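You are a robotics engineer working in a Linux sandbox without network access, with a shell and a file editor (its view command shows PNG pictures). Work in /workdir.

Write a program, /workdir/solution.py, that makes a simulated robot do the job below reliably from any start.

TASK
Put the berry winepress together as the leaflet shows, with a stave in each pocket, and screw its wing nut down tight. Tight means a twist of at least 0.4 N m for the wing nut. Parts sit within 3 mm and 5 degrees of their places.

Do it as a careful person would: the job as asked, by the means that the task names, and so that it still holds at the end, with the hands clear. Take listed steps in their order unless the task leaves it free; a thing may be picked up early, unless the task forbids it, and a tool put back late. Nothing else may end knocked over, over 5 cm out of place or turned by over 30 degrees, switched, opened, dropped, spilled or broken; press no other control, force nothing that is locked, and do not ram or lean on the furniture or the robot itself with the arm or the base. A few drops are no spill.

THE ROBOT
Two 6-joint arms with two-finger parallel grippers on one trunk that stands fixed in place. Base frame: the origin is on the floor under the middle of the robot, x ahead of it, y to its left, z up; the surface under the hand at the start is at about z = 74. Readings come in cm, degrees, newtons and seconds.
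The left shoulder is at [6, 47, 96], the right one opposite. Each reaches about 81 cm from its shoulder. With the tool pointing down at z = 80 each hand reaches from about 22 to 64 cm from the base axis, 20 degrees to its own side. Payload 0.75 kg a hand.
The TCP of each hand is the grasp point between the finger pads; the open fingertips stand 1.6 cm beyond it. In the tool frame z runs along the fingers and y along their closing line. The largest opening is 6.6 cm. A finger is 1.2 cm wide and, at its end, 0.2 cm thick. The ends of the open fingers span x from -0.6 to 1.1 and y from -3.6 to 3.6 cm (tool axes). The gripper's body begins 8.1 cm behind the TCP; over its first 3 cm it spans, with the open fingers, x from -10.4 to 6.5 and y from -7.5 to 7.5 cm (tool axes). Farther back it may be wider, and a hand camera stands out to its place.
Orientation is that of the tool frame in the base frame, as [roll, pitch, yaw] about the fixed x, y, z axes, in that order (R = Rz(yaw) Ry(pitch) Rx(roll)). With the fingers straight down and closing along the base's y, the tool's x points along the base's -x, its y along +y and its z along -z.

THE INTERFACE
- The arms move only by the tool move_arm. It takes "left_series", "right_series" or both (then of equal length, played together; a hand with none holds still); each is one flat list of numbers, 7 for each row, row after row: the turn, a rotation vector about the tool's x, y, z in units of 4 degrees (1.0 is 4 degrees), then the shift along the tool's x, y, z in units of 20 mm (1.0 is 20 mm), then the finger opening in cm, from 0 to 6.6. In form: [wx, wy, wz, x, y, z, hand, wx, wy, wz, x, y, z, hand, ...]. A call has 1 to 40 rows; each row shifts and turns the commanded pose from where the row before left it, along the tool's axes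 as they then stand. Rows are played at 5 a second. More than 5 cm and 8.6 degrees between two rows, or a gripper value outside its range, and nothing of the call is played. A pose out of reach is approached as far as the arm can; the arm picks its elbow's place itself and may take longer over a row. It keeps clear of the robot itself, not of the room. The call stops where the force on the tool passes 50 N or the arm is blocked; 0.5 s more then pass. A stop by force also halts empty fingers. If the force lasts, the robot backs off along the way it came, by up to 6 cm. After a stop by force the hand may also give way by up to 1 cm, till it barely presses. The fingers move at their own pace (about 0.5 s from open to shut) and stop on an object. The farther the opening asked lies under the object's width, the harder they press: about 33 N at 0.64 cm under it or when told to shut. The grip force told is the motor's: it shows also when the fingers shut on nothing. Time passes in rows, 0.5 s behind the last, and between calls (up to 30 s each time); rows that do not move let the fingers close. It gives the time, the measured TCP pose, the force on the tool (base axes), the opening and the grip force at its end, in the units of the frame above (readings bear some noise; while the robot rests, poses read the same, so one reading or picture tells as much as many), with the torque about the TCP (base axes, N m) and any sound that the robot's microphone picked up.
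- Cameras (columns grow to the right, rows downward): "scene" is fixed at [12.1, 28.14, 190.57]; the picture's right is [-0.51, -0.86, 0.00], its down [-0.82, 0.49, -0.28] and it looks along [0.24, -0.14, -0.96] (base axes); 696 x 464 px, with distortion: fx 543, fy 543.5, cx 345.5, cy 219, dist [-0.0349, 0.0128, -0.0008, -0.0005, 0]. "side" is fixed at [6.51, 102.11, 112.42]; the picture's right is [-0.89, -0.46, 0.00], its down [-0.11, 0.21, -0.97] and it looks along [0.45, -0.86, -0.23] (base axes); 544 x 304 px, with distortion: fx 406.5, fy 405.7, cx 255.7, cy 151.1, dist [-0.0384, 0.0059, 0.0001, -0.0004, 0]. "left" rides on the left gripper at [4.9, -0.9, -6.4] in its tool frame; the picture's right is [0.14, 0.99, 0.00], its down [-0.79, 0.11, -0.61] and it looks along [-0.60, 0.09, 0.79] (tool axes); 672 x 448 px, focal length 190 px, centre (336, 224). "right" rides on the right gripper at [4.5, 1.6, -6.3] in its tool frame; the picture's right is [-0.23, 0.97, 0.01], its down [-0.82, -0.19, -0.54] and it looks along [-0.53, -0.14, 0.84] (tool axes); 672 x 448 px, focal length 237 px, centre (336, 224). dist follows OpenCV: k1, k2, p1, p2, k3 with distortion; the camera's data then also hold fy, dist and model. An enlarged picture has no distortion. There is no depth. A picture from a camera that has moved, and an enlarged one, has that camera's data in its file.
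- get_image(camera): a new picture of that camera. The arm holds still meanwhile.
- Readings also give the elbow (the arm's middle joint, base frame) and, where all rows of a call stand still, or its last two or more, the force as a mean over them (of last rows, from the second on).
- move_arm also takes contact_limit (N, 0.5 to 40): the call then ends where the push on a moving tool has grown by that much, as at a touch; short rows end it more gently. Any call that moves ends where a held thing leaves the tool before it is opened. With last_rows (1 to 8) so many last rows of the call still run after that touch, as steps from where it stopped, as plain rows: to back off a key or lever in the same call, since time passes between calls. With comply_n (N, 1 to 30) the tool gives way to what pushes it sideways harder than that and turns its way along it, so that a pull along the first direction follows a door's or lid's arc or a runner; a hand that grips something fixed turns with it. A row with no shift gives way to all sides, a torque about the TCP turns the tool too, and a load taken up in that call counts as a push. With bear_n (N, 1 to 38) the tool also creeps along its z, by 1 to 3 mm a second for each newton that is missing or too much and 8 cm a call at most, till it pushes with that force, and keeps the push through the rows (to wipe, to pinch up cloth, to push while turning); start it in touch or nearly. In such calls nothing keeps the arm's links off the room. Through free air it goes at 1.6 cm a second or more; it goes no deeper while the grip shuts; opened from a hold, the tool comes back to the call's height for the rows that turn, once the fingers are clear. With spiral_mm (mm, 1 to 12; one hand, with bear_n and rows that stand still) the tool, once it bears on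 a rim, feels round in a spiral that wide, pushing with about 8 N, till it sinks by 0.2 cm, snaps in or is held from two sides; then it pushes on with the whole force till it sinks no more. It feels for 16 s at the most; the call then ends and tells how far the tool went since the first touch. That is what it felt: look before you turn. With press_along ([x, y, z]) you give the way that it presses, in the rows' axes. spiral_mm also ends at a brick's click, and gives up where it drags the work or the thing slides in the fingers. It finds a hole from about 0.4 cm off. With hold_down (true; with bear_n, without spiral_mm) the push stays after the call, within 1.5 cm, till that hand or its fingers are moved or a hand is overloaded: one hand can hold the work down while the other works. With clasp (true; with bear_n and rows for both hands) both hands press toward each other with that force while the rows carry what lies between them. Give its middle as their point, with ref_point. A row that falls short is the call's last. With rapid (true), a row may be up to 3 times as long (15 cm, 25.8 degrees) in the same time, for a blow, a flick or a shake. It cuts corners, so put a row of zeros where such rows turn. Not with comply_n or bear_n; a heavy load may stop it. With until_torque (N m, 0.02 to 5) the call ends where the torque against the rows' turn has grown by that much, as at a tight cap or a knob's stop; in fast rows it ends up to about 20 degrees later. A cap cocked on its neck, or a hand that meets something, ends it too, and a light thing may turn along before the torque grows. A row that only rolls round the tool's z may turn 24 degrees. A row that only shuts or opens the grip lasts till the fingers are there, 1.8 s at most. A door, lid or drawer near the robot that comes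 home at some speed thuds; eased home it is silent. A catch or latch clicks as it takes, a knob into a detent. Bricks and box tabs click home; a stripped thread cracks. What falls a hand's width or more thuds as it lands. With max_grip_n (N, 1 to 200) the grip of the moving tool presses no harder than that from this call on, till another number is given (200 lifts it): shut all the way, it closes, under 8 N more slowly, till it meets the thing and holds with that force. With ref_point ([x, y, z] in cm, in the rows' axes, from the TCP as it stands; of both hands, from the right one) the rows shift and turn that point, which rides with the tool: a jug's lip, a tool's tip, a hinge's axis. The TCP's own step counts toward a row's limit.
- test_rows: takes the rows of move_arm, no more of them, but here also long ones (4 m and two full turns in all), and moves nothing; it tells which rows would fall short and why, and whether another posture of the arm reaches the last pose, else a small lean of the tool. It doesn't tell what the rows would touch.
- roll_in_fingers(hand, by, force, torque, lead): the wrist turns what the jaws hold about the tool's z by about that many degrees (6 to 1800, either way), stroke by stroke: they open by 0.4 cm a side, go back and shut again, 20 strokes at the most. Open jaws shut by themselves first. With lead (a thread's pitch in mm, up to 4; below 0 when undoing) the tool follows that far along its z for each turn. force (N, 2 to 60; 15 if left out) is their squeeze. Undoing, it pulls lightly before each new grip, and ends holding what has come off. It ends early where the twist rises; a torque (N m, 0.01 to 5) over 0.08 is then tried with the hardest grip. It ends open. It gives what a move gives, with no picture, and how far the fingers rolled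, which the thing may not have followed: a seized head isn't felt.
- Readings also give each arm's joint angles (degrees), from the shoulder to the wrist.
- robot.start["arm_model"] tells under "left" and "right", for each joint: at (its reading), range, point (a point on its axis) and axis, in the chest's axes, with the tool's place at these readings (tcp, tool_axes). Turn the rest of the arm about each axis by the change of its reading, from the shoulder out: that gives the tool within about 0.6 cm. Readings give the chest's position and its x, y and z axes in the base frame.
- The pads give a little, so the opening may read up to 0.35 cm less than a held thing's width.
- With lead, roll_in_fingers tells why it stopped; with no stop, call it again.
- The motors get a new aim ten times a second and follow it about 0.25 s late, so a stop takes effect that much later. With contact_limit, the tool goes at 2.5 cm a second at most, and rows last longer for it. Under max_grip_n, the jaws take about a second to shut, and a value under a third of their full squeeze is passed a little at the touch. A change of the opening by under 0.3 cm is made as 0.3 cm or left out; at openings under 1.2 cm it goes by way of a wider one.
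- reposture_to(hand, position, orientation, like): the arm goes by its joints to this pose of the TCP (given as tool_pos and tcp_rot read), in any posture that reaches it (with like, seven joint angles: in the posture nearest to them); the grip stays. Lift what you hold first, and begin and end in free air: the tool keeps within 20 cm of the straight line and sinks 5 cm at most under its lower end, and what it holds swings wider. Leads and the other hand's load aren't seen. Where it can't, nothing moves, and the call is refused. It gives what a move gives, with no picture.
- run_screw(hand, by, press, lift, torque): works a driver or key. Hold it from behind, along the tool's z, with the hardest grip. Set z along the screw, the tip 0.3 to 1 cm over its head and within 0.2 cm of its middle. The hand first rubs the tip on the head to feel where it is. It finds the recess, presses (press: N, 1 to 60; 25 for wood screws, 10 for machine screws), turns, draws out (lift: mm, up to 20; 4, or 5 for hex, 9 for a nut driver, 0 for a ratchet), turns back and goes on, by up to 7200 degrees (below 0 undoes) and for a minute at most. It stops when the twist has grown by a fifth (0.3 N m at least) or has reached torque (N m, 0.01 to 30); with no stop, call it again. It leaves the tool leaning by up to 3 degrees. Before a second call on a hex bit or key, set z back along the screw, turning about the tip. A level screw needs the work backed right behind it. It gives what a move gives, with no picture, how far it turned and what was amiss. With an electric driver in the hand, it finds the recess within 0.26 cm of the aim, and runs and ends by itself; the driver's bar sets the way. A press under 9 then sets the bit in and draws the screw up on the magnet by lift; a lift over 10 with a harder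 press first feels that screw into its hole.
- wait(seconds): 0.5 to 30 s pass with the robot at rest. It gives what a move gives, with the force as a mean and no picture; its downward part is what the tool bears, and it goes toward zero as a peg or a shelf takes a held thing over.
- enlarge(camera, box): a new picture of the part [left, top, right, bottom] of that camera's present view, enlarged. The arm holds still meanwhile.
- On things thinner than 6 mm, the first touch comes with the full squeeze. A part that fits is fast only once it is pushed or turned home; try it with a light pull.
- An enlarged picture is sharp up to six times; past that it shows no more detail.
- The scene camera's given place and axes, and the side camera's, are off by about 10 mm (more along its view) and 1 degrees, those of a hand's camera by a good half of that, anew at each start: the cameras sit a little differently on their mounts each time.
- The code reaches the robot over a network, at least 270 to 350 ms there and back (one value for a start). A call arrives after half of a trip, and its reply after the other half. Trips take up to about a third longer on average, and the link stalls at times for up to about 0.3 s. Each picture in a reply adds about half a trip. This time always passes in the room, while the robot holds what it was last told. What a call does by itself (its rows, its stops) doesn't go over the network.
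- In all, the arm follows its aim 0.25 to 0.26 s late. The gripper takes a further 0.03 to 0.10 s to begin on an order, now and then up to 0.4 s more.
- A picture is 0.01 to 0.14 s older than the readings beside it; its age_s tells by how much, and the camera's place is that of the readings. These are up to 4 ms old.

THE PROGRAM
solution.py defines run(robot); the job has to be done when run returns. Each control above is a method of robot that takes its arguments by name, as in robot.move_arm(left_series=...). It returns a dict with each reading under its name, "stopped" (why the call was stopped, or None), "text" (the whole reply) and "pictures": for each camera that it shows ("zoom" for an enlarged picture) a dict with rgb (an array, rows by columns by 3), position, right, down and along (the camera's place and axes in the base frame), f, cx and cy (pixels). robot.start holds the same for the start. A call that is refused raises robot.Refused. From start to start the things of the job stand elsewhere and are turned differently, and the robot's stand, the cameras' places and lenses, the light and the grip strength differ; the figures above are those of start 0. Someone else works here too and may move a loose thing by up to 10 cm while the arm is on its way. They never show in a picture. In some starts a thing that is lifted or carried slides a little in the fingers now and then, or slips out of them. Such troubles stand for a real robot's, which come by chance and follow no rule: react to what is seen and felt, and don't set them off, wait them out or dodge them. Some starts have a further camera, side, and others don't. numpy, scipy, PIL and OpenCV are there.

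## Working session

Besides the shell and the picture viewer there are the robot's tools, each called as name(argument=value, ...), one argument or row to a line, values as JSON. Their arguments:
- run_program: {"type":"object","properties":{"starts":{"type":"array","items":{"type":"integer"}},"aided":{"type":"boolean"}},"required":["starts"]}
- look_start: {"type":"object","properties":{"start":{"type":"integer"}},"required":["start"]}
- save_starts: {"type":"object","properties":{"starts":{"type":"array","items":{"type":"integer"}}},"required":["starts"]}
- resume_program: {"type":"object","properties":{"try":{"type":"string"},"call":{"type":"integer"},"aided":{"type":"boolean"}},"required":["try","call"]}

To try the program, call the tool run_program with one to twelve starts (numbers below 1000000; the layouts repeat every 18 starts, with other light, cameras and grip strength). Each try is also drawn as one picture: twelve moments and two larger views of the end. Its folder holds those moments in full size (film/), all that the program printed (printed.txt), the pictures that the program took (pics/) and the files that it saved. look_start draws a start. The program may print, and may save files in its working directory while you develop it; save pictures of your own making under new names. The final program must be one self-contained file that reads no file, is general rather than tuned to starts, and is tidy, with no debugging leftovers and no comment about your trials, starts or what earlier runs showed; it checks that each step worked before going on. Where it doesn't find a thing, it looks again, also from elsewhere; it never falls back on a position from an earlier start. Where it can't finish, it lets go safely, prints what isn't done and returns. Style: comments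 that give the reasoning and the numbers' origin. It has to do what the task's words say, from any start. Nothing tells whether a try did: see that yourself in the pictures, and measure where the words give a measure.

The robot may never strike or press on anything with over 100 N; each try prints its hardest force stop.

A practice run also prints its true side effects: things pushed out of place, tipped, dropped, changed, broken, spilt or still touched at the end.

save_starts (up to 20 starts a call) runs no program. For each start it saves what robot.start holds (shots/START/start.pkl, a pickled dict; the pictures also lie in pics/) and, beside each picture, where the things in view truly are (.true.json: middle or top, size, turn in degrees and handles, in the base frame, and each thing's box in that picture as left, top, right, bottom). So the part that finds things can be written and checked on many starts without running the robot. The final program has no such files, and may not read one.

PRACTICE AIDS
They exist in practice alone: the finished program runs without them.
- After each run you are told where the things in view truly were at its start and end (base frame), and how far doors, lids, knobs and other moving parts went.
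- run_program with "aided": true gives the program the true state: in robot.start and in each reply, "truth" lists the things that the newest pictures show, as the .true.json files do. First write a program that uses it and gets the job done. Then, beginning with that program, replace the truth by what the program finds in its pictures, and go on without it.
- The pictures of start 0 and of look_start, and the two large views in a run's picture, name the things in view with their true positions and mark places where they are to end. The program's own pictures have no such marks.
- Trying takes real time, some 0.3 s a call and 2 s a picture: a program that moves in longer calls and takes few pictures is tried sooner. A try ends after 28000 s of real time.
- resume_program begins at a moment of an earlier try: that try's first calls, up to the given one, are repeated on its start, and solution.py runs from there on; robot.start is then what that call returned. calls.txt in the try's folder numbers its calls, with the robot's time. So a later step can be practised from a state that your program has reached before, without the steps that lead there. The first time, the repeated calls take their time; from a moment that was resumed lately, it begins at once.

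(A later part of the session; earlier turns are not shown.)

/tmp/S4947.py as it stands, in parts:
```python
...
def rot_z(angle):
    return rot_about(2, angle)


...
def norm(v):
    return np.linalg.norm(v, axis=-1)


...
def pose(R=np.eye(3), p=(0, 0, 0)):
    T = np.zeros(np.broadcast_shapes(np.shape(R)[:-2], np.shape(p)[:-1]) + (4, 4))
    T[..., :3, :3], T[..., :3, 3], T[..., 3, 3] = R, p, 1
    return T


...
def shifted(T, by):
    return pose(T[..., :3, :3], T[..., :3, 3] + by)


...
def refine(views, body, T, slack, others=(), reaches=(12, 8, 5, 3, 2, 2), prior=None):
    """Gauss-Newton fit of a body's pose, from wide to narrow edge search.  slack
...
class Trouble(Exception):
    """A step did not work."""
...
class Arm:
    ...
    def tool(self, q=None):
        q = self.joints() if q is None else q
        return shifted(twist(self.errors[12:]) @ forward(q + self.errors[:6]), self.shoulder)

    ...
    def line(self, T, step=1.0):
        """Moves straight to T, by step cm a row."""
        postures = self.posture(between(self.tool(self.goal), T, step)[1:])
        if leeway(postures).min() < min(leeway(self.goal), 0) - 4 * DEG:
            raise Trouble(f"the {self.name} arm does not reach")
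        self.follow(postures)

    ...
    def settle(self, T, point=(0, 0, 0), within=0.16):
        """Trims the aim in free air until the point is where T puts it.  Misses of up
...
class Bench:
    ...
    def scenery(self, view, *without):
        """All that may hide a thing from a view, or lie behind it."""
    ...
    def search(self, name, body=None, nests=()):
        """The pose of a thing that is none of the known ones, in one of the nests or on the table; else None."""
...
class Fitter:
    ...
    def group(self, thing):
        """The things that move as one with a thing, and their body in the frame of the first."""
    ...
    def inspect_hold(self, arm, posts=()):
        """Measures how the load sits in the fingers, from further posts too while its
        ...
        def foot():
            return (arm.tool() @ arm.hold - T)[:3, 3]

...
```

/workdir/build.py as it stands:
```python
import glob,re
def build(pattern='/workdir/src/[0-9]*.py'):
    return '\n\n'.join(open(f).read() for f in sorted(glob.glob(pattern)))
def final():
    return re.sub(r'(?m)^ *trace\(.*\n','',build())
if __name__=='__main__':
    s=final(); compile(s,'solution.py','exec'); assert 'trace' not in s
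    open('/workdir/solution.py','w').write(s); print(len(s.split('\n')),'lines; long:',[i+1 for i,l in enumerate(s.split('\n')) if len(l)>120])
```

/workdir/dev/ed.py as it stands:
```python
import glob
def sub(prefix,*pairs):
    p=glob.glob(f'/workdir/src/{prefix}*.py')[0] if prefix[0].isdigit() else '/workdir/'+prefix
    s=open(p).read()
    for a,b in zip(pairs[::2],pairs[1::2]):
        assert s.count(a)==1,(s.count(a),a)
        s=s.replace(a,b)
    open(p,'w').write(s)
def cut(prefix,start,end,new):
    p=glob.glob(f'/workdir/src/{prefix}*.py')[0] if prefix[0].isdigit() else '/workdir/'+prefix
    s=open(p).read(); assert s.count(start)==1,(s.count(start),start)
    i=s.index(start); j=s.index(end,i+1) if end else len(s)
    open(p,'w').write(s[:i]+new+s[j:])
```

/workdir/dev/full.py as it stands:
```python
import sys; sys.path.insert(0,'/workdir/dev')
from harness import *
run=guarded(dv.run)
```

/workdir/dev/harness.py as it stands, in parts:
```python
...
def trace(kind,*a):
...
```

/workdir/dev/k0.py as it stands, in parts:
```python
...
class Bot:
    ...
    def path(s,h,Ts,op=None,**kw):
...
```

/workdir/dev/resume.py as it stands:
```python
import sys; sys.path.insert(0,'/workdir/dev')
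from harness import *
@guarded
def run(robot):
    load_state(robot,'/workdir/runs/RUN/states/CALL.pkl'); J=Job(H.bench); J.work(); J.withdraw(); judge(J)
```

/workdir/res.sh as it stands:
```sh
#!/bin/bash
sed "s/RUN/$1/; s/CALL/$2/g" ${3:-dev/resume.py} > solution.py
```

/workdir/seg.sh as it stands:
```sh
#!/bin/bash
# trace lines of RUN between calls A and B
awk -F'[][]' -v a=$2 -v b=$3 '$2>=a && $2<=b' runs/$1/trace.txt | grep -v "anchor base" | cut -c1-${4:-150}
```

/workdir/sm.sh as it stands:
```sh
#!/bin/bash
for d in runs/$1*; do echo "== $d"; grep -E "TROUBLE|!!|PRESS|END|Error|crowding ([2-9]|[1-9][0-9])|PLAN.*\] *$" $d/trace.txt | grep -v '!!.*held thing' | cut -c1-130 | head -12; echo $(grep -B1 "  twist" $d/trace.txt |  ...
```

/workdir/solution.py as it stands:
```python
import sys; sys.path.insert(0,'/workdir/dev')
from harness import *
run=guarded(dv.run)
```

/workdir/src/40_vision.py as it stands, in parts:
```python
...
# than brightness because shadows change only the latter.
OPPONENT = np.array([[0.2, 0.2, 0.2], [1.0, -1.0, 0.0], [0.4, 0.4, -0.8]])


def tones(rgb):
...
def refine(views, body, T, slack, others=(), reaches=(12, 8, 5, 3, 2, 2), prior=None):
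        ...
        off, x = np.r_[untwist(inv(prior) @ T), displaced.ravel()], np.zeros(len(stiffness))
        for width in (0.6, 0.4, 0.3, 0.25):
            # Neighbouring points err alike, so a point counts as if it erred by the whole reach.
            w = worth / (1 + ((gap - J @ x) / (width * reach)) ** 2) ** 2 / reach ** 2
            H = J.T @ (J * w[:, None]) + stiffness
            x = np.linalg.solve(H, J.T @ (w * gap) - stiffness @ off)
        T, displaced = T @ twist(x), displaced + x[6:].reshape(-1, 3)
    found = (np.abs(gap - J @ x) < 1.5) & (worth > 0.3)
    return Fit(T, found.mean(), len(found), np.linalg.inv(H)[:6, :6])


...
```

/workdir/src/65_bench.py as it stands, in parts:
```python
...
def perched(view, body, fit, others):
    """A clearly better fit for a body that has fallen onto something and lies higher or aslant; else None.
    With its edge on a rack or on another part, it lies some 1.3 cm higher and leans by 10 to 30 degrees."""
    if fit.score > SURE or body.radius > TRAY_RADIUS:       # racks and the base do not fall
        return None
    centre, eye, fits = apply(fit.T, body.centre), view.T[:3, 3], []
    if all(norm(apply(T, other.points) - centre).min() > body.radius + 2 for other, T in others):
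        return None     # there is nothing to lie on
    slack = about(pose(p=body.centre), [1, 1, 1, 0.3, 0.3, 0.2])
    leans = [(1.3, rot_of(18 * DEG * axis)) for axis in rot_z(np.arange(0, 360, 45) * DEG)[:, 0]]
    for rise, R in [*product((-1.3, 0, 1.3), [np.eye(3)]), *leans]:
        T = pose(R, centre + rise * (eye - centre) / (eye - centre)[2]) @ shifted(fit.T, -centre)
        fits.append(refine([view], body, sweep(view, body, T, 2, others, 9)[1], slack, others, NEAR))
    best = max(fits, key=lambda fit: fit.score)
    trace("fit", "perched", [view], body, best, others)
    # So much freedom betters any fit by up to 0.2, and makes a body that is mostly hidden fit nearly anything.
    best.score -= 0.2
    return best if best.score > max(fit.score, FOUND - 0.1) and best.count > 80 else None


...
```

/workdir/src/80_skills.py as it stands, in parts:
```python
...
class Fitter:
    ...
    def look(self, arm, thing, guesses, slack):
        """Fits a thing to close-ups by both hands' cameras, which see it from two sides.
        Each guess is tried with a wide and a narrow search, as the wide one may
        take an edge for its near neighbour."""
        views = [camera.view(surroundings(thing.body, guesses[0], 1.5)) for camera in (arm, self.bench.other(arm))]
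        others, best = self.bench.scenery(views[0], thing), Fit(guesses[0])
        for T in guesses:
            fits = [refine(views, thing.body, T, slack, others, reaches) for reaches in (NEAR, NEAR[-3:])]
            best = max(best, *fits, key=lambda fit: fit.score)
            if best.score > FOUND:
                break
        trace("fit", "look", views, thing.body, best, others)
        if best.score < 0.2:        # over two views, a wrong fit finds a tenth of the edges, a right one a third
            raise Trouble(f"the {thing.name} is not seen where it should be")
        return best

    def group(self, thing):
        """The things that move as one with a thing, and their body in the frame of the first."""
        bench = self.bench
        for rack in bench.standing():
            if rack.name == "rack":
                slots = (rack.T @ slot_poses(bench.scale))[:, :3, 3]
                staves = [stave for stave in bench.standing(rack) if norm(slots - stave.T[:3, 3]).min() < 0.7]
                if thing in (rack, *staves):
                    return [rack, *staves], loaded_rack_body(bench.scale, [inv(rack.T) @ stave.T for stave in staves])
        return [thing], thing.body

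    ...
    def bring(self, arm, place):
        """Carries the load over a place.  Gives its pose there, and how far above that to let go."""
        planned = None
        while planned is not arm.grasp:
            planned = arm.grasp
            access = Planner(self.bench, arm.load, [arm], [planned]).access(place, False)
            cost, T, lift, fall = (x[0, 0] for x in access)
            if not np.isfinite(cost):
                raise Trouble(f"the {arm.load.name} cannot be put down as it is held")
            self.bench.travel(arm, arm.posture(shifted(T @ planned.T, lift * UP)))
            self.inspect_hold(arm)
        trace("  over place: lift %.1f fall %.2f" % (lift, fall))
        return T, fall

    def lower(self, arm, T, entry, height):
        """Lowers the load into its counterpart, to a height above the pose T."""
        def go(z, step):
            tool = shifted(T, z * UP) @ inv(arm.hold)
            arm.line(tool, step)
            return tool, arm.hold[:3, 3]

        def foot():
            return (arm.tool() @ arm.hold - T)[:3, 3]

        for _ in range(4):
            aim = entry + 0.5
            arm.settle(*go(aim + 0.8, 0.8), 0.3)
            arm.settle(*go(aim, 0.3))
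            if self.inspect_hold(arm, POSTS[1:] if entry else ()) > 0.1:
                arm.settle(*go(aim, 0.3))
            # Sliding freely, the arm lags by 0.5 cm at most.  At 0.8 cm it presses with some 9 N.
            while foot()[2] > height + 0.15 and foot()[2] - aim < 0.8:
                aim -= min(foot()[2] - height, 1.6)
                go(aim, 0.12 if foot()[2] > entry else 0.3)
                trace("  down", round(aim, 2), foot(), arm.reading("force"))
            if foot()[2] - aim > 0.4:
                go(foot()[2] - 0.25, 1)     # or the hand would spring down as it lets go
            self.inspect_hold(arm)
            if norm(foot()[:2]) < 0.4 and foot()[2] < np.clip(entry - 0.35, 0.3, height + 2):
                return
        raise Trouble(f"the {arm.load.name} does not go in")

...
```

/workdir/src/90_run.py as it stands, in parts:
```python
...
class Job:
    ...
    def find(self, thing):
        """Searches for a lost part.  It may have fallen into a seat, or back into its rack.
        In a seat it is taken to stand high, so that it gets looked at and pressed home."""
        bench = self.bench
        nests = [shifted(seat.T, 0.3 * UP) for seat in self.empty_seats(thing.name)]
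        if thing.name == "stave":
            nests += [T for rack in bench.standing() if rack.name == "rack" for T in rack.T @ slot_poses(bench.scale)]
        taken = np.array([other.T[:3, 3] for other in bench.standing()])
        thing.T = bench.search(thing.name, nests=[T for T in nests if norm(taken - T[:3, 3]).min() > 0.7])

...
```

```bash
cd /workdir && ./seg.sh 058_start129 670 730 260 | head -40
```

```text
[670]    settle 7 [ 0.22 -0.11  0.5 ] [ 0.1   0.02 -0.  ]
[670]   gripped 2.86 2.93 [0.08 0.07 0.04]
[676]   fit 158 look wing nut 0.41 182 [53.88  8.01 93.29] yaw 36.7 lean 0.8 sd [0.07 0.09 0.04]
[676]   slid [-0.03 -0.03 -0.11 -0.71  0.9   0.29] 0.41 [0.07 0.09 0.04]
[676]   over place: lift 4.0 fall 0.00
[687]    settle 7 [-0.04 -0.18 -0.78] [-0.17 -0.22 -0.6 ]
[687]   fit 159 look wing nut 0.33 222 [53.92  8.02 90.51] yaw 78.7 lean 2.6 sd [0.07 0.05 0.04]
[687]   slid [ 0.2   0.01  0.47  0.36  1.36 -0.23] 0.33 [0.07 0.05 0.04]
[689]    settle 1 [-0.07  0.18 -1.02] [-0.07  0.18 -1.02]
[689] !! move_arm ['stopped in row 2 (right hand): the force on the tool passed its limit at 50 N (the readings are from after the stop); the commanded pose is now the measured one'] [[-2.7, -2.2, 0.4], [2.7, 4.8, -0.9]]
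[689] TROUBLE stopped in row 2 (right hand): the force on the tool passed its limit at 50 N (the readings are from after the stop)
[693] !! move_arm ['stopped in row 5 (right hand): the held thing left the tool; the commanded pose is now the measured one'] [[-2.0, -2.2, -0.6], [-13.7, -10.3, -1.5]]
[694] state saved at t 1535.2
[700]   fit 160 examine wing nut 0.25 197 [53.88  8.07 89.39] yaw -12.7 lean 0.0 sd [0.19 0.14 1.42]
[700]   fit 161 perched wing nut 0.45 181 [53.78  8.18 90.56] yaw -10.8 lean 9.2 sd [0.06 0.06 0.91]
[701]   fit 162 examine wing nut 0.07 195 [73.46 24.66 74.6 ] yaw 10.3 lean 0.0 sd [0.44 0.72 3.43]
[701]   fit 163 perched wing nut 0.11 199 [74.16 25.03 76.01] yaw 7.9 lean 19.9 sd [0.35 0.17 0.98]
[702]   fit 164 examine wing nut 0.07 186 [65.91 23.28 74.63] yaw 10.1 lean 0.0 sd [0.21 0.68 3.23]
[702]   fit 165 perched wing nut 0.11 197 [66.89 23.68 76.02] yaw 7.7 lean 19.9 sd [0.45 0.16 0.96]
[703]   fit 166 examine wing nut 0.12 137 [60.89 23.54 74.95] yaw 31.0 lean 0.0 sd [0.28 0.73 3.63]
[703]   fit 167 perched wing nut 0.14 168 [60.83 23.48 76.25] yaw 30.8 lean 5.8 sd [0.42 0.19 0.99]
[704]   fit 168 examine wing nut 0.04 183 [47.89 72.59 75.29] yaw 60.6 lean 0.0 sd [1.42 1.32 3.18]
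[705]   fit 169 examine wing nut 0.02 182 [81.8  56.02 74.2 ] yaw 159.7 lean 0.0 sd [0.2  1.6  3.27]
[706]   fit 170 examine wing nut 0.02 188 [76.97 60.01 75.34] yaw 52.7 lean 0.0 sd [1.46 0.76 3.25]
[706]   fit 171 perched wing nut 0.03 175 [75.43 59.55 76.68] yaw 52.6 lean 18.9 sd [0.35 0.52 0.85]
[707]   fit 172 examine wing nut 0.12 108 [72.92 24.43 76.48] yaw -35.7 lean 90.0 sd [0.85 3.12 0.81]
[707]   fit 173 perched wing nut 0.14 115 [73.03 24.18 77.91] yaw -14.4 lean 93.7 sd [0.17 0.96 0.33]
[708]   fit 174 examine wing nut 0.10 107 [66.42 22.96 76.53] yaw -3.6 lean 90.0 sd [0.81 3.81 0.82]
[708]   fit 175 perched wing nut 0.17 125 [65.41 22.81 77.56] yaw 12.8 lean 80.3 sd [0.45 0.99 0.07]
[709]   fit 176 examine wing nut 0.08 140 [60.4  21.85 76.37] yaw -30.2 lean 90.0 sd [1.31 3.48 0.69]
[709]   fit 177 perched wing nut 0.13 151 [59.69 21.28 77.98] yaw -40.6 lean 102.1 sd [0.44 0.81 0.39]
[710]   fit 178 examine wing nut 0.08 143 [81.65 56.56 76.34] yaw -93.2 lean 90.0 sd [2.24 2.77 0.74]
[711]   fit 179 examine wing nut 0.01 155 [83.52 51.   76.48] yaw -147.1 lean 90.0 sd [2.14 2.79 0.58]
[712]   fit 180 examine wing nut 0.08 100 [72.12 58.85 75.88] yaw -146.5 lean 90.0 sd [2.32 3.   0.95]
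[712]   fit 181 perched wing nut 0.03 61 [70.59 58.45 74.  ] yaw -142.8 lean 90.3 sd [0.63 0.93 0.32]
[713]   fit 182 examine wing nut 0.08 108 [75.6  24.58 76.46] yaw 50.8 lean 90.0 sd [1.67 3.37 0.51]
[713]   fit 183 perched wing nut 0.11 140 [75.53 24.12 78.17] yaw 47.7 lean 105.7 sd [0.4  0.83 0.41]
[714]   fit 184 examine wing nut 0.10 111 [65.8  22.85 76.28] yaw 50.2 lean 90.0 sd [1.39 3.38 0.63]
[714]   fit 185 perched wing nut 0.12 144 [64.78 22.22 77.94] yaw 45.9 lean 105.3 sd [0.3  0.85 0.44]
[715]   fit 186 examine wing nut 0.12 121 [62.35 22.24 76.47] yaw 25.0 lean 90.0 sd [0.7  2.61 0.58]
```

```bash
cd /workdir && grep -E "^ *(67[6-9]|68[0-9])\b" runs/058_start129/calls.txt | cut -c1-260; ./seg.sh 058_start129 716 790 130 | grep -vE "(examine|perched) wing nut 0.[012]" | head -30; python -c "
import cv2,numpy as np
ims=[cv2.imread('runs/058_start124/fits/%03d.jpg'%n) for n in (98,114)]
cv2.imwrite('/tmp/a.png',np.vstack(ims))"
```

```text
676 1502.9 s enlarge
677 1508.9 s move_arm
678 1510.3 s move_arm
679 1511.5 s move_arm
680 1513.2 s move_arm
681 1514.4 s move_arm
682 1515.9 s move_arm
683 1517.1 s move_arm
684 1518.3 s move_arm
685 1519.6 s move_arm
686 1519.9 s enlarge
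687 1520.4 s enlarge
688 1525.4 s move_arm
689 1526.6 s move_arm
[722]   fit 193 perched wing nut 0.67 183 [54.29  7.92 90.07] yaw 63.2 lean 0.6 sd [0.08 0.22 0.16]
[734]   fit 209 examine wing nut 0.33 132 [73.95  5.49 76.41] yaw -26.5 lean 90.0 sd [1.6  1.94 0.05]
[735]   fit 210 examine wing nut 0.36 163 [72.71 -3.57 76.31] yaw -7.6 lean 90.0 sd [1.98 0.8  0.07]
[747]    settle 2 [0.12 0.05 0.42] [0.06 0.09 0.25]
[747]   push 29 lag -0.3 force 20
[748]   push 339 lag 2.9 force 21
[752]   fit 219 look wing nut 0.43 346 [54.1   7.97 90.27] yaw -34.7 lean 0.3 sd [0.04 0.04 0.04]
[752]   nut height 1.039 yaw -34.7
[757]    settle 3 [0.17 0.16 0.13] [0.06 0.09 0.12]
[757]   push 115 lag 4.1 force 17
[758]   push 47 lag 0.1 force 20
[759]   push 348 lag 5.2 force 20
[760]   push 340 lag 4.1 force 22
[764]   fit 220 look wing nut 0.52 344 [54.02  8.   90.16] yaw -32.5 lean 0.0 sd [0.04 0.04 0.04]
[764]   nut height 0.927 yaw -32.5
[767]    settle 1 [0.   0.08 0.34] [0.   0.08 0.34]
[767]   push 117 lag 3.0 force 18
[768]   push 49 lag -0.0 force 20
[769]   push 349 lag 3.6 force 23
[770]   push 341 lag 5.0 force 15
[774]   fit 221 look wing nut 0.54 341 [54.    8.01 90.08] yaw -31.2 lean 0.1 sd [0.04 0.04 0.04]
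[774]   nut height 0.841 yaw -31.2
[779]    settle 3 [0.17 0.26 0.27] [ 0.09  0.07 -0.07]
[779]   push 116 lag 1.3 force 18
[780]   push 50 lag -1.0 force 18
[781]   push 347 lag 0.3 force 22
[782]   push 339 lag 3.1 force 19
[786]   fit 222 look wing nut 0.54 347 [53.99  8.01 90.  ] yaw -33.7 lean 0.2 sd [0.04 0.04 0.04]
[786]   nut height 0.761 yaw -33.7
[789]    settle 1 [ 0.04 -0.08  0.26] [ 0.04 -0.08  0.26]
```

View /tmp/a.png

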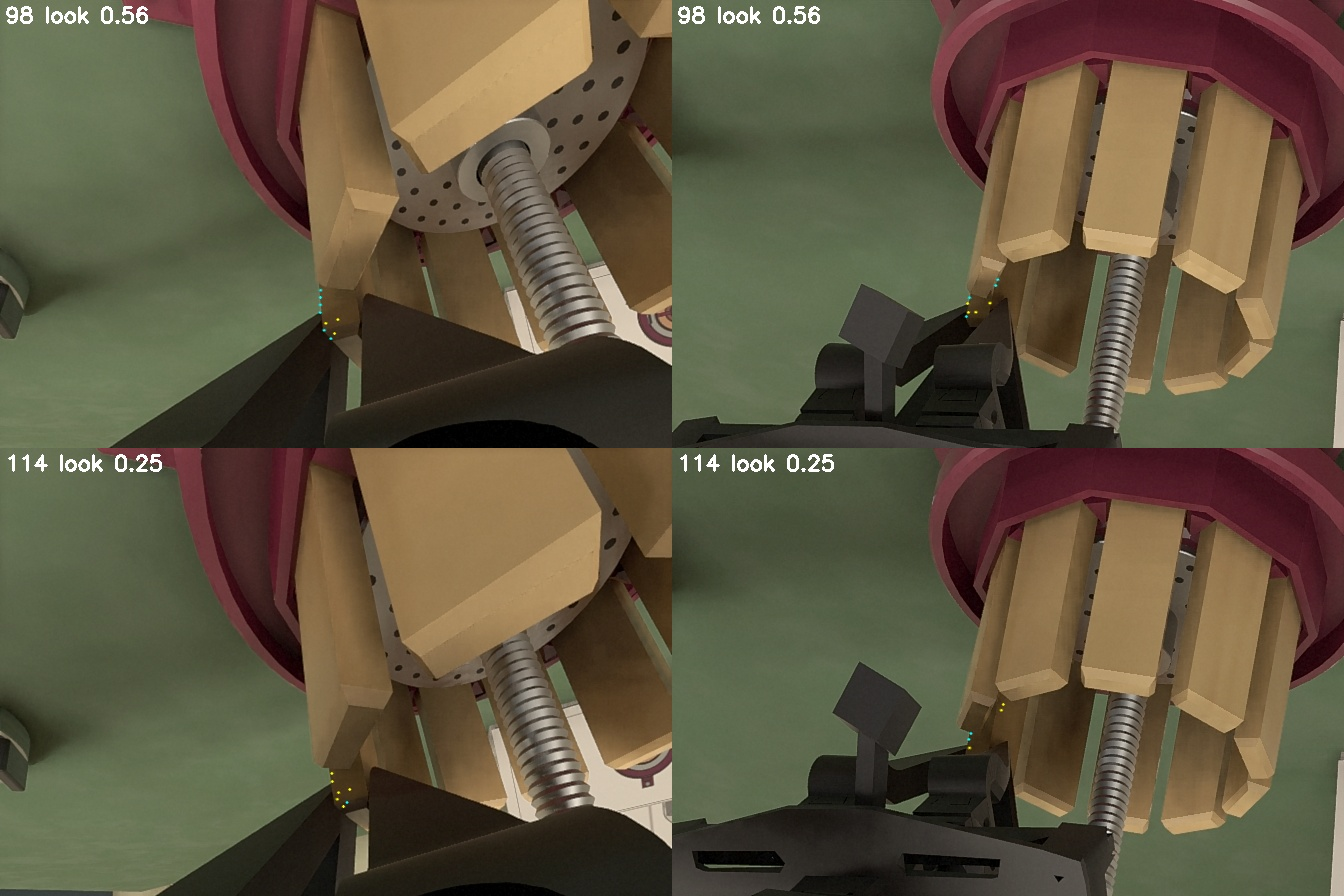

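```bash
cd /workdir && python - <<'E'
import re,glob,collections
D=collections.defaultdict(list)
for f in glob.glob('/workdir/runs/05[68]*/trace.txt')+glob.glob('/workdir/runs/049*/trace.txt'):
    for l in open(f):
        m=re.search(r'fit \d+ (look|take) ([a-z ?]+) (\S+) (\d+)',l)
        if m: D[m.group(1),m.group(2)].append((int(m.group(4)),float(m.group(3))))
for k,v in D.items(): print(k,len(v),sorted(v)[:(22 if k==('look','stave') else 2)])
E
grep -A70 -m1 "  twist" runs/058_start121/trace.txt | grep -v "anchor\|settle\|fit" | cut -c1-90 | awk '/push/{p=$0;n++;next}{if(p)print n,p;p="";n=0;print}' | head -40
```

```text
('take', 'drain disc') 36 [(157, 0.83), (161, 0.96)]
('look', 'drain disc') 145 [(264, 0.81), (268, 0.77)]
('take', '?') 360 [(131, 0.7), (147, 0.72)]
('look', 'stave') 2478 [(12, 0.25), (16, 0.56), (23, 0.78), (29, 0.93), (30, 0.77), (30, 0.77), (31, 0.84), (32, 0.88), (32, 0.97), (33, 0.73), (33, 0.88), (34, 0.76), (34, 0.85), (34, 0.88), (35, 0.2), (35, 0.91), (36, 0.81), (36, 0.86), (37, 0.27), (37, 0.68), (37, 0.86), (38, 0.76)]
('take', 'hoop') 39 [(325, 0.75), (335, 0.82)]
('look', 'hoop') 231 [(448, 0.59), (457, 0.66)]
('take', 'pressing plate') 39 [(186, 0.75), (188, 0.76)]
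('look', 'pressing plate') 156 [(16, 0.44), (49, 0.53)]
('take', 'spacer block') 37 [(121, 0.96), (130, 0.95)]
('look', 'spacer block') 144 [(179, 0.64), (184, 0.39)]
('take', 'thrust collar') 42 [(108, 0.8), (111, 0.89)]
('look', 'thrust collar') 156 [(23, 0.35), (90, 0.3)]
('take', 'wing nut') 37 [(147, 0.7), (147, 0.9)]
('look', 'wing nut') 637 [(182, 0.41), (201, 0.55)]
('take', 'stave') 5 [(48, 0.83), (95, 0.89)]
[892]   twist left 16.2 9
[898]   torque 0.77 [-14.5, 5.3, 1.7] 3.07
[899]   torque 0.86 [-21.4, 9.4, -1.0] 3.07
[900]   torque 0.7 [-22.2, 9.3, 0.2] 3.1
[901]   torque 0.71 [-24.6, 9.8, -0.3] 3.14
[902]   torque 0.88 [-26.1, 10.1, 0.3] 3.14
[903]   torque 0.86 [-26.0, 9.1, -0.6] 3.14
[904]   torque 0.68 [-26.7, 8.6, -0.5] 3.07
[905]   torque 1.04 [-30.4, 10.0, -0.2] 3.07
[909]   nut height -0.038 yaw 122.6
4 [915]   push 136 lag 15.8 force 28
[919]   nut height -0.057 yaw 122.7
[919]   twist left 18.5 8
[926]   torque 0.81 [-21.5, 8.6, 0.5] 3.07
[927]   torque 1.07 [-21.4, 6.9, 0.5] 3.1
[928]   torque 1.47 [-25.6, 7.4, 0.6] 3.14
[932]   nut height -0.044 yaw 118.8
[933]   travel left crowding 0.0 (9, 66)
[936]   sits [-0.   -0.01 -0.01 -0.05 -0.01 -0.17]
[943] END t 1897.5 [] 16 [ 0.11  0.53 -0.08] []
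```

```bash
cd /workdir && grep -E -B3 -A3 "look pressing plate 0.44 16 |look thrust collar 0.35 23 |look stave 0.27 37 " runs/05[68]*/trace.txt runs/049*/trace.txt | sed 's/.trace.txt//; s/runs.//' | cut -c1-140
```

```text
056_start115-[578]   down 1.73 [ 0.01 -0.    1.83] [2.9, 4.7, 5.7]
056_start115-[579]   down 0.13 [ 0.03 -0.    0.24] [3.9, 4.5, 5.3]
056_start115-[580]   down -0.11 [ 0.02 -0.03  0.02] [-1.4, -2.6, 4.4]
056_start115:[582]   fit 132 look thrust collar 0.35 23 [56.42 -2.89 86.04] yaw 21.8 lean 15.0 sd [0.13 0.1  0.12]
056_start115-[582]   slid [  0.91   0.     1.05  -0.01 -15.01   0.  ] 0.35 [0.13 0.1  0.12]
056_start115-[587]   fit 133 look thrust collar 0.64 180 [56.18 -2.96 87.4 ] yaw 21.7 lean 0.3 sd [0.05 0.04 0.04]
056_start115-[587]   sits [ 0.04 -0.01  0.03  0.04  0.31  0.  ]
--
058_start124-[558]   slid [ 0.04  0.   -0.04  0.42  0.03  0.32] 0.93 [0.13 0.14 0.4 ]
058_start124-[559]   down 0.94 [-0.03  0.05  1.08] [1.9, 2.8, 4.3]
058_start124-[560]   down 0.63 [-0.05  0.03  0.75] [1.7, 3.5, 4.4]
058_start124:[562]   fit 131 look stave 0.27 37 [51.19 -5.69 77.25] yaw -13.5 lean 14.1 sd [0.56 0.23 0.13]
058_start124-[562]   slid [ 1.01  0.03  1.06 -0.23 14.05  0.71] 0.27 [0.56 0.23 0.13]
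058_start124-[566]    settle 2 [-0.18 -0.08 -0.37] [-0.12 -0.03  0.12]
058_start124-[566]   fit 132 look stave 0.39 69 [53.88 -6.66 80.58] yaw -12.2 lean 11.7 sd [0.42 0.15 0.31]
--
049_start99-[497]   down 2.51 [-0.04 -0.06  2.33] [-5.7, -12.4, 4.8]
049_start99-[498]   down 0.91 [0.05 0.02 1.27] [-6.5, -14.2, 8.3]
049_start99-[499]   down 0.33 [0.12 0.01 1.27] [-9.5, -15.3, 14.7]
049_start99:[502]   fit 123 look pressing plate 0.44 16 [ 46.38 -10.16  82.76] yaw -17.5 lean 0.8 sd [0.22 0.15 0.16]
049_start99-[502]   slid [ 0.03 -0.   -0.05  0.07  0.84 -0.17] 0.44 [0.22 0.15 0.16]
049_start99-[508]   fit 124 look pressing plate 0.58 150 [ 46.29 -10.22  81.46] yaw -17.8 lean 0.7 sd [0.08 0.05 0.05]
049_start99-[508]   sits [-0.05 -0.07 -0.05 -0.26 -0.68 -0.  ]
```

```bash
cd /workdir && python - <<'E'
import sys; sys.path.insert(0,'dev')
from ed import *
sub('40','''[0.4, 0.4, -0.8]])
''','''[0.4, 0.4, -0.8]])
FEW = 40            # fewer edge points than this may match by chance
''','''Fit(T, found.mean(), len(found),''','''Fit(T, found.sum() / max(len(found), FEW), len(found),''')
sub('65','best.count > 80','best.count > 2 * FEW')
cut('80','''        others, best = self.bench.scenery(views[0], thing), Fit(guesses[0])''','''    def group(self''','''        others, best = self.bench.scenery(views[0], thing), None
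        for T in guesses:
            fits = [refine(views, thing.body, T, slack, others, reaches) for reaches in (NEAR, NEAR[-3:])]
            fit = max(fits, key=lambda fit: fit.score)
            if best is None or fit.score > max(best.score, SEEN):       # the first guess is by far the likeliest
                best = fit
            if best.score > FOUND:
                break
        trace("fit", "look", views, thing.body, best, others)
        if best.score > 0.2:        # over two views, a wrong fit finds a tenth of the edges, a right one a third
            return best
        if thing is arm.load and best.count < FEW:      # it is hidden, but the fingers still feel it
            return Fit(guesses[0])
        raise Trouble(f"the {thing.name} is not seen where it should be")

''')
sub('80','''            arm.settle(*go(aim + 0.8, 0.8), 0.3)
''','''            arm.settle(*go(aim + 0.8, 0.8), 0.22)
''','''POSTS[1:] if entry else ()) > 0.1:''','''POSTS[1:] if entry else ()) > 0.1 and foot()[2] > entry - 0.3:''','''            self.inspect_hold(arm)
            if norm(foot()[:2]) < 0.4 and foot()[2] < np.clip(entry - 0.35, 0.3, height + 2):
                return
''','''            out = shifted(arm.tool(arm.goal), (entry + 1.3 - foot()[2]) * UP)
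            self.inspect_hold(arm)
            if norm(foot()[:2]) < 0.4 and foot()[2] < np.clip(entry - 0.35, 0.3, height + 2):
                return
            arm.line(out, 0.5)      # back the way it came, before the aim is bettered
''')
sub('90','''        if thing.name == "stave":
            nests +=''','''        if thing.name == "wing nut":        # halfway up its thread, with its wings any way round
            nests = [T @ pose(rot_z(yaw * DEG), 0.4 * UP) for T in nests for yaw in (0, 60, 120)]
        if thing.name == "stave":
            nests +=''')
E
ls runs/058_start124/states | sort -n | tr '\n' ' '; ls runs/058_start129/states | sort -n | tr '\n' ' '
```

```text
80.pkl 114.pkl 145.pkl 170.pkl 200.pkl 227.pkl 254.pkl 286.pkl 312.pkl 341.pkl 367.pkl 442.pkl 528.pkl 589.pkl 617.pkl 627.pkl 660.pkl 697.pkl 732.pkl 762.pkl 788.pkl 90.pkl 129.pkl 163.pkl 216.pkl 245.pkl 272.pkl 299.pkl 330.pkl 356.pkl 395.pkl 429.pkl 463.pkl 488.pkl 522.pkl 562.pkl 596.pkl 614.pkl 654.pkl 694.pkl 
```

```bash
cd /workdir && ./res.sh 058_start124 367
```

```text
(no output)
```

resume_program(
  try="058_start124",
  call=367,
  aided=true,
)

```text
start 124: the program ran to its end; ended at 1766 s after 459 calls; force stops 0; side effects: none; picture: runs/059_start124/film.png
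truly, at the start (base frame, cm): stave middle [48.4, 26.5, 78.9], turned 100.0 degrees; stave middle [49.0, 22.9, 78.9], turned 97.0 degrees; stave middle [49.7, 19.2, 78.9], turned 100.0 degrees; stave middle [50.4, 15.6, 78.9], turned 100.0 degrees; stave middle [51.0, 11.9, 78.9], turned 100.0 degrees; stave middle [36.1, -10.6, 78.9], turned 80.0 degrees; stave middle [35.5, -14.2, 78.9], turned 80.0 degrees; stave middle [34.8, -17.9, 78.9], turned 80.0 degrees; stave middle [34.1, -21.6, 78.9], turned 80.0 degrees; stave middle [33.5, -25.2, 78.9], turned -103.0 degrees; drain disc middle [50.2, 42.2, 75.3], turned 151.0 degrees; pressing plate middle [64.2, 37.4, 76.1], turned 44.0 degrees; spacer block middle [37.0, 8.0, 75.6], turned -93.0 degrees; thrust collar middle [23.7, -20.3, 75.0], turned -168.0 degrees; hoop middle [46.1, -28.2, 76.1], turned 33.0 degrees; wing nut middle [38.8, -42.2, 76.0], turned -21.0 degrees
truly, at the end (base frame, cm): stave middle [58.1, -1.0, 81.3], turned 95.0 degrees; stave middle [49.9, -4.5, 81.3], turned 131.0 degrees; stave middle [56.9, 1.6, 81.3], turned 131.0 degrees; stave middle [48.9, -1.8, 81.3], turned 95.0 degrees; stave middle [54.5, 3.1, 81.3], turned 167.0 degrees; stave middle [52.4, -5.9, 81.3], turned -13.0 degrees; stave middle [51.6, 2.9, 81.3], turned 23.0 degrees; stave middle [49.4, 1.0, 81.3], turned -121.0 degrees; stave middle [55.2, -5.7, 81.3], turned -157.0 degrees; stave middle [57.4, -3.8, 81.3], turned 58.0 degrees; drain disc middle [53.4, -1.4, 80.5], turned -177.0 degrees; pressing plate middle [53.4, -1.3, 83.0], turned 93.0 degrees; spacer block middle [53.4, -1.3, 85.9], turned -31.0 degrees; thrust collar middle [53.4, -1.4, 87.6], turned 60.0 degrees; hoop middle [53.5, -1.5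, 85.5], turned 77.0 degrees; wing nut middle [53.4, -1.4, 89.8], turned 122.0 degrees
A step did not work: the pressing plate was no longer in its place.
```

```bash
cd /workdir && ./seg.sh 059_start124 395 412 130 | head -14; ./sm.sh 059; ./res.sh 058_start129 654
```

```text
[396]   fit 7 look stave 0.40 20 [52.64 -6.17 78.3 ] yaw -13.6 lean 0.8 sd [0.28 0.19 0.13]
[396]   slid [-0.01  0.02  0.02  0.39  0.66  0.2 ] 0.4 [0.28 0.19 0.13]
[402]   fit 8 look stave 0.96 78 [52.71 -6.19 77.75] yaw -12.8 lean 0.3 sd [0.12 0.06 0.05]
[402]   sits [ 0.01 -0.01 -0.01 -0.02 -0.31  0.33]
[402] state saved at t 957.5
[411]   fit 11 look stave 0.92 71 [54.84  2.89 77.76] yaw -13.0 lean 0.2 sd [0.06 0.07 0.04]
== runs/059_start124
[462] PRESS hoop -0.0 left (0, 41, 0, 0.5, 0) [0.08 5.37 3.24]
[495] TROUBLE the pressing plate was no longer in its place
[826] END t 1764.9 [] 16 [-0.36  0.25 -0.14] []
nut height -0.055 yaw 130.0 twist right 7.5 20 n=1 nut height -0.059 yaw 122.4 [813] torque 1.31 [28.2, 15.6, -3.4] 3.8
```

resume_program(
  try="058_start129",
  call=654,
  aided=true,
)

```text
start 129: the program ran to its end; ended at 1955 s after 275 calls; force stops 0; side effects: none; picture: runs/060_start129/film.png
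truly, at the start (base frame, cm): stave middle [28.9, 38.9, 79.4], turned 111.0 degrees; stave middle [30.3, 35.3, 79.4], turned 111.0 degrees; stave middle [31.7, 31.6, 79.4], turned 111.0 degrees; stave middle [33.1, 28.0, 79.4], turned 111.0 degrees; stave middle [34.6, 24.3, 79.4], turned 109.0 degrees; stave middle [36.5, -10.6, 79.4], turned 99.0 degrees; stave middle [37.3, -14.4, 79.4], turned 101.0 degrees; stave middle [38.1, -18.2, 79.4], turned 101.0 degrees; stave middle [38.9, -22.1, 79.4], turned 101.0 degrees; stave middle [39.6, -25.9, 79.4], turned 101.0 degrees; drain disc middle [46.7, 35.7, 75.5], turned -67.0 degrees; pressing plate middle [33.4, 9.7, 76.4], turned 73.0 degrees; spacer block middle [43.9, -39.7, 75.9], turned 158.0 degrees; thrust collar middle [44.0, -4.2, 75.2], turned 56.0 degrees; hoop middle [66.4, -38.5, 76.4], turned -127.0 degrees; wing nut middle [50.8, -5.6, 76.3], turned 68.0 degrees
truly, at the end (base frame, cm): stave middle [50.5, 3.3, 81.9], turned -30.0 degrees; stave middle [48.2, 8.6, 81.9], turned -102.0 degrees; stave middle [48.5, 5.6, 81.9], turned -66.0 degrees; stave middle [55.3, 11.7, 81.9], turned -30.0 degrees; stave middle [57.7, 6.6, 81.9], turned -102.0 degrees; stave middle [52.4, 12.4, 81.9], turned -174.0 degrees; stave middle [57.4, 9.6, 81.9], turned 114.0 degrees; stave middle [49.7, 11.2, 81.9], turned -138.0 degrees; stave middle [53.5, 2.7, 81.9], turned 6.0 degrees; stave middle [56.2, 4.0, 81.9], turned 42.0 degrees; drain disc middle [53.0, 7.6, 81.0], turned -150.0 degrees; pressing plate middle [53.0, 7.5, 83.7], turned -163.0 degrees; spacer block middle [53.0, 7.5, 86.7], turned -63.0 degrees; thrust collar middle [52.9, 7.6, 88.5], turned 62.0 degrees; hoop middle [52.9, 7.6,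 86.3], turned -83.0 degrees; wing nut middle [52.9, 7.6, 90.8], turned 0.0 degrees
```

```bash
cd /workdir && ./seg.sh 060_start129 650 702 130 | head -24; ./sm.sh 060
```

```text
[655] state saved at t 0
[655] PLAN wing nut 0 5.6 right (0, 55, 0, 2.9, 0) 
[662]   fit 2 take wing nut 0.68 158 [51.93 -5.25 74.74] yaw 68.0 lean 0.0 sd [0.07 0.05 0.05]
[662]   moved by [-0.07 -0.04  0.   -0.   -0.    0.  ]
[672]    settle 8 [ 0.16 -0.07  0.37] [ 0.05 -0.05 -0.15]
[672]   gripped 2.86 2.93 [ 0.02 -0.03 -0.15]
[678]   fit 3 look wing nut 0.34 183 [53.97  8.06 93.53] yaw 36.2 lean 0.6 sd [0.07 0.09 0.04]
[678]   slid [-0.01 -0.01 -0.07 -0.47  1.19  0.42] 0.34 [0.07 0.09 0.04]
[678]   over place: lift 4.0 fall 0.00
[688]    settle 6 [ 0.09 -0.05  0.02] [ 0.06 -0.11 -0.29]
[688]   fit 4 look wing nut 0.33 222 [54.24  7.97 91.85] yaw 78.8 lean 1.5 sd [0.07 0.05 0.04]
[688]   slid [ 0.1  -0.03  0.09 -0.15  0.52 -0.52] 0.33 [0.07 0.05 0.04]
[693]    settle 4 [-0.2   0.07 -0.05] [-0.07 -0.02 -0.02]
[693]   down 0.82 [-0.07  0.13  1.17] [4.4, 2.3, 4.6]
[694]   down 0.45 [-0.02  0.18  1.05] [7.1, 6.2, 7.4]
[695]   down 0.2 [-0.02  0.19  1.06] [1.9, 0.8, 7.2]
[698]   fit 5 look wing nut 0.35 219 [54.    8.16 90.4 ] yaw 78.2 lean 0.6 sd [0.07 0.05 0.04]
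[698]   slid [ 0.12  0.01  0.04  0.16  0.09 -0.62] 0.35 [0.07 0.05 0.04]
[700]   nut turned [ 0.07 -0.05 -0.13] 60
== runs/060_start129
[929] END t 1954.3 [] 16 [-1.08 -0.39 -0.1 ] []
nut height -0.047 yaw 7.7 twist left 2.1 24 n=5 nut height -0.053 yaw -0.2 [914] torque 1.18 [14.1, -17.2, -2.3] 2.91
```

```bash
cd /workdir && python build.py && cp solution.py dev/built_060.py && cp dev/full.py solution.py
```

```text
2004 lines; long: []
```

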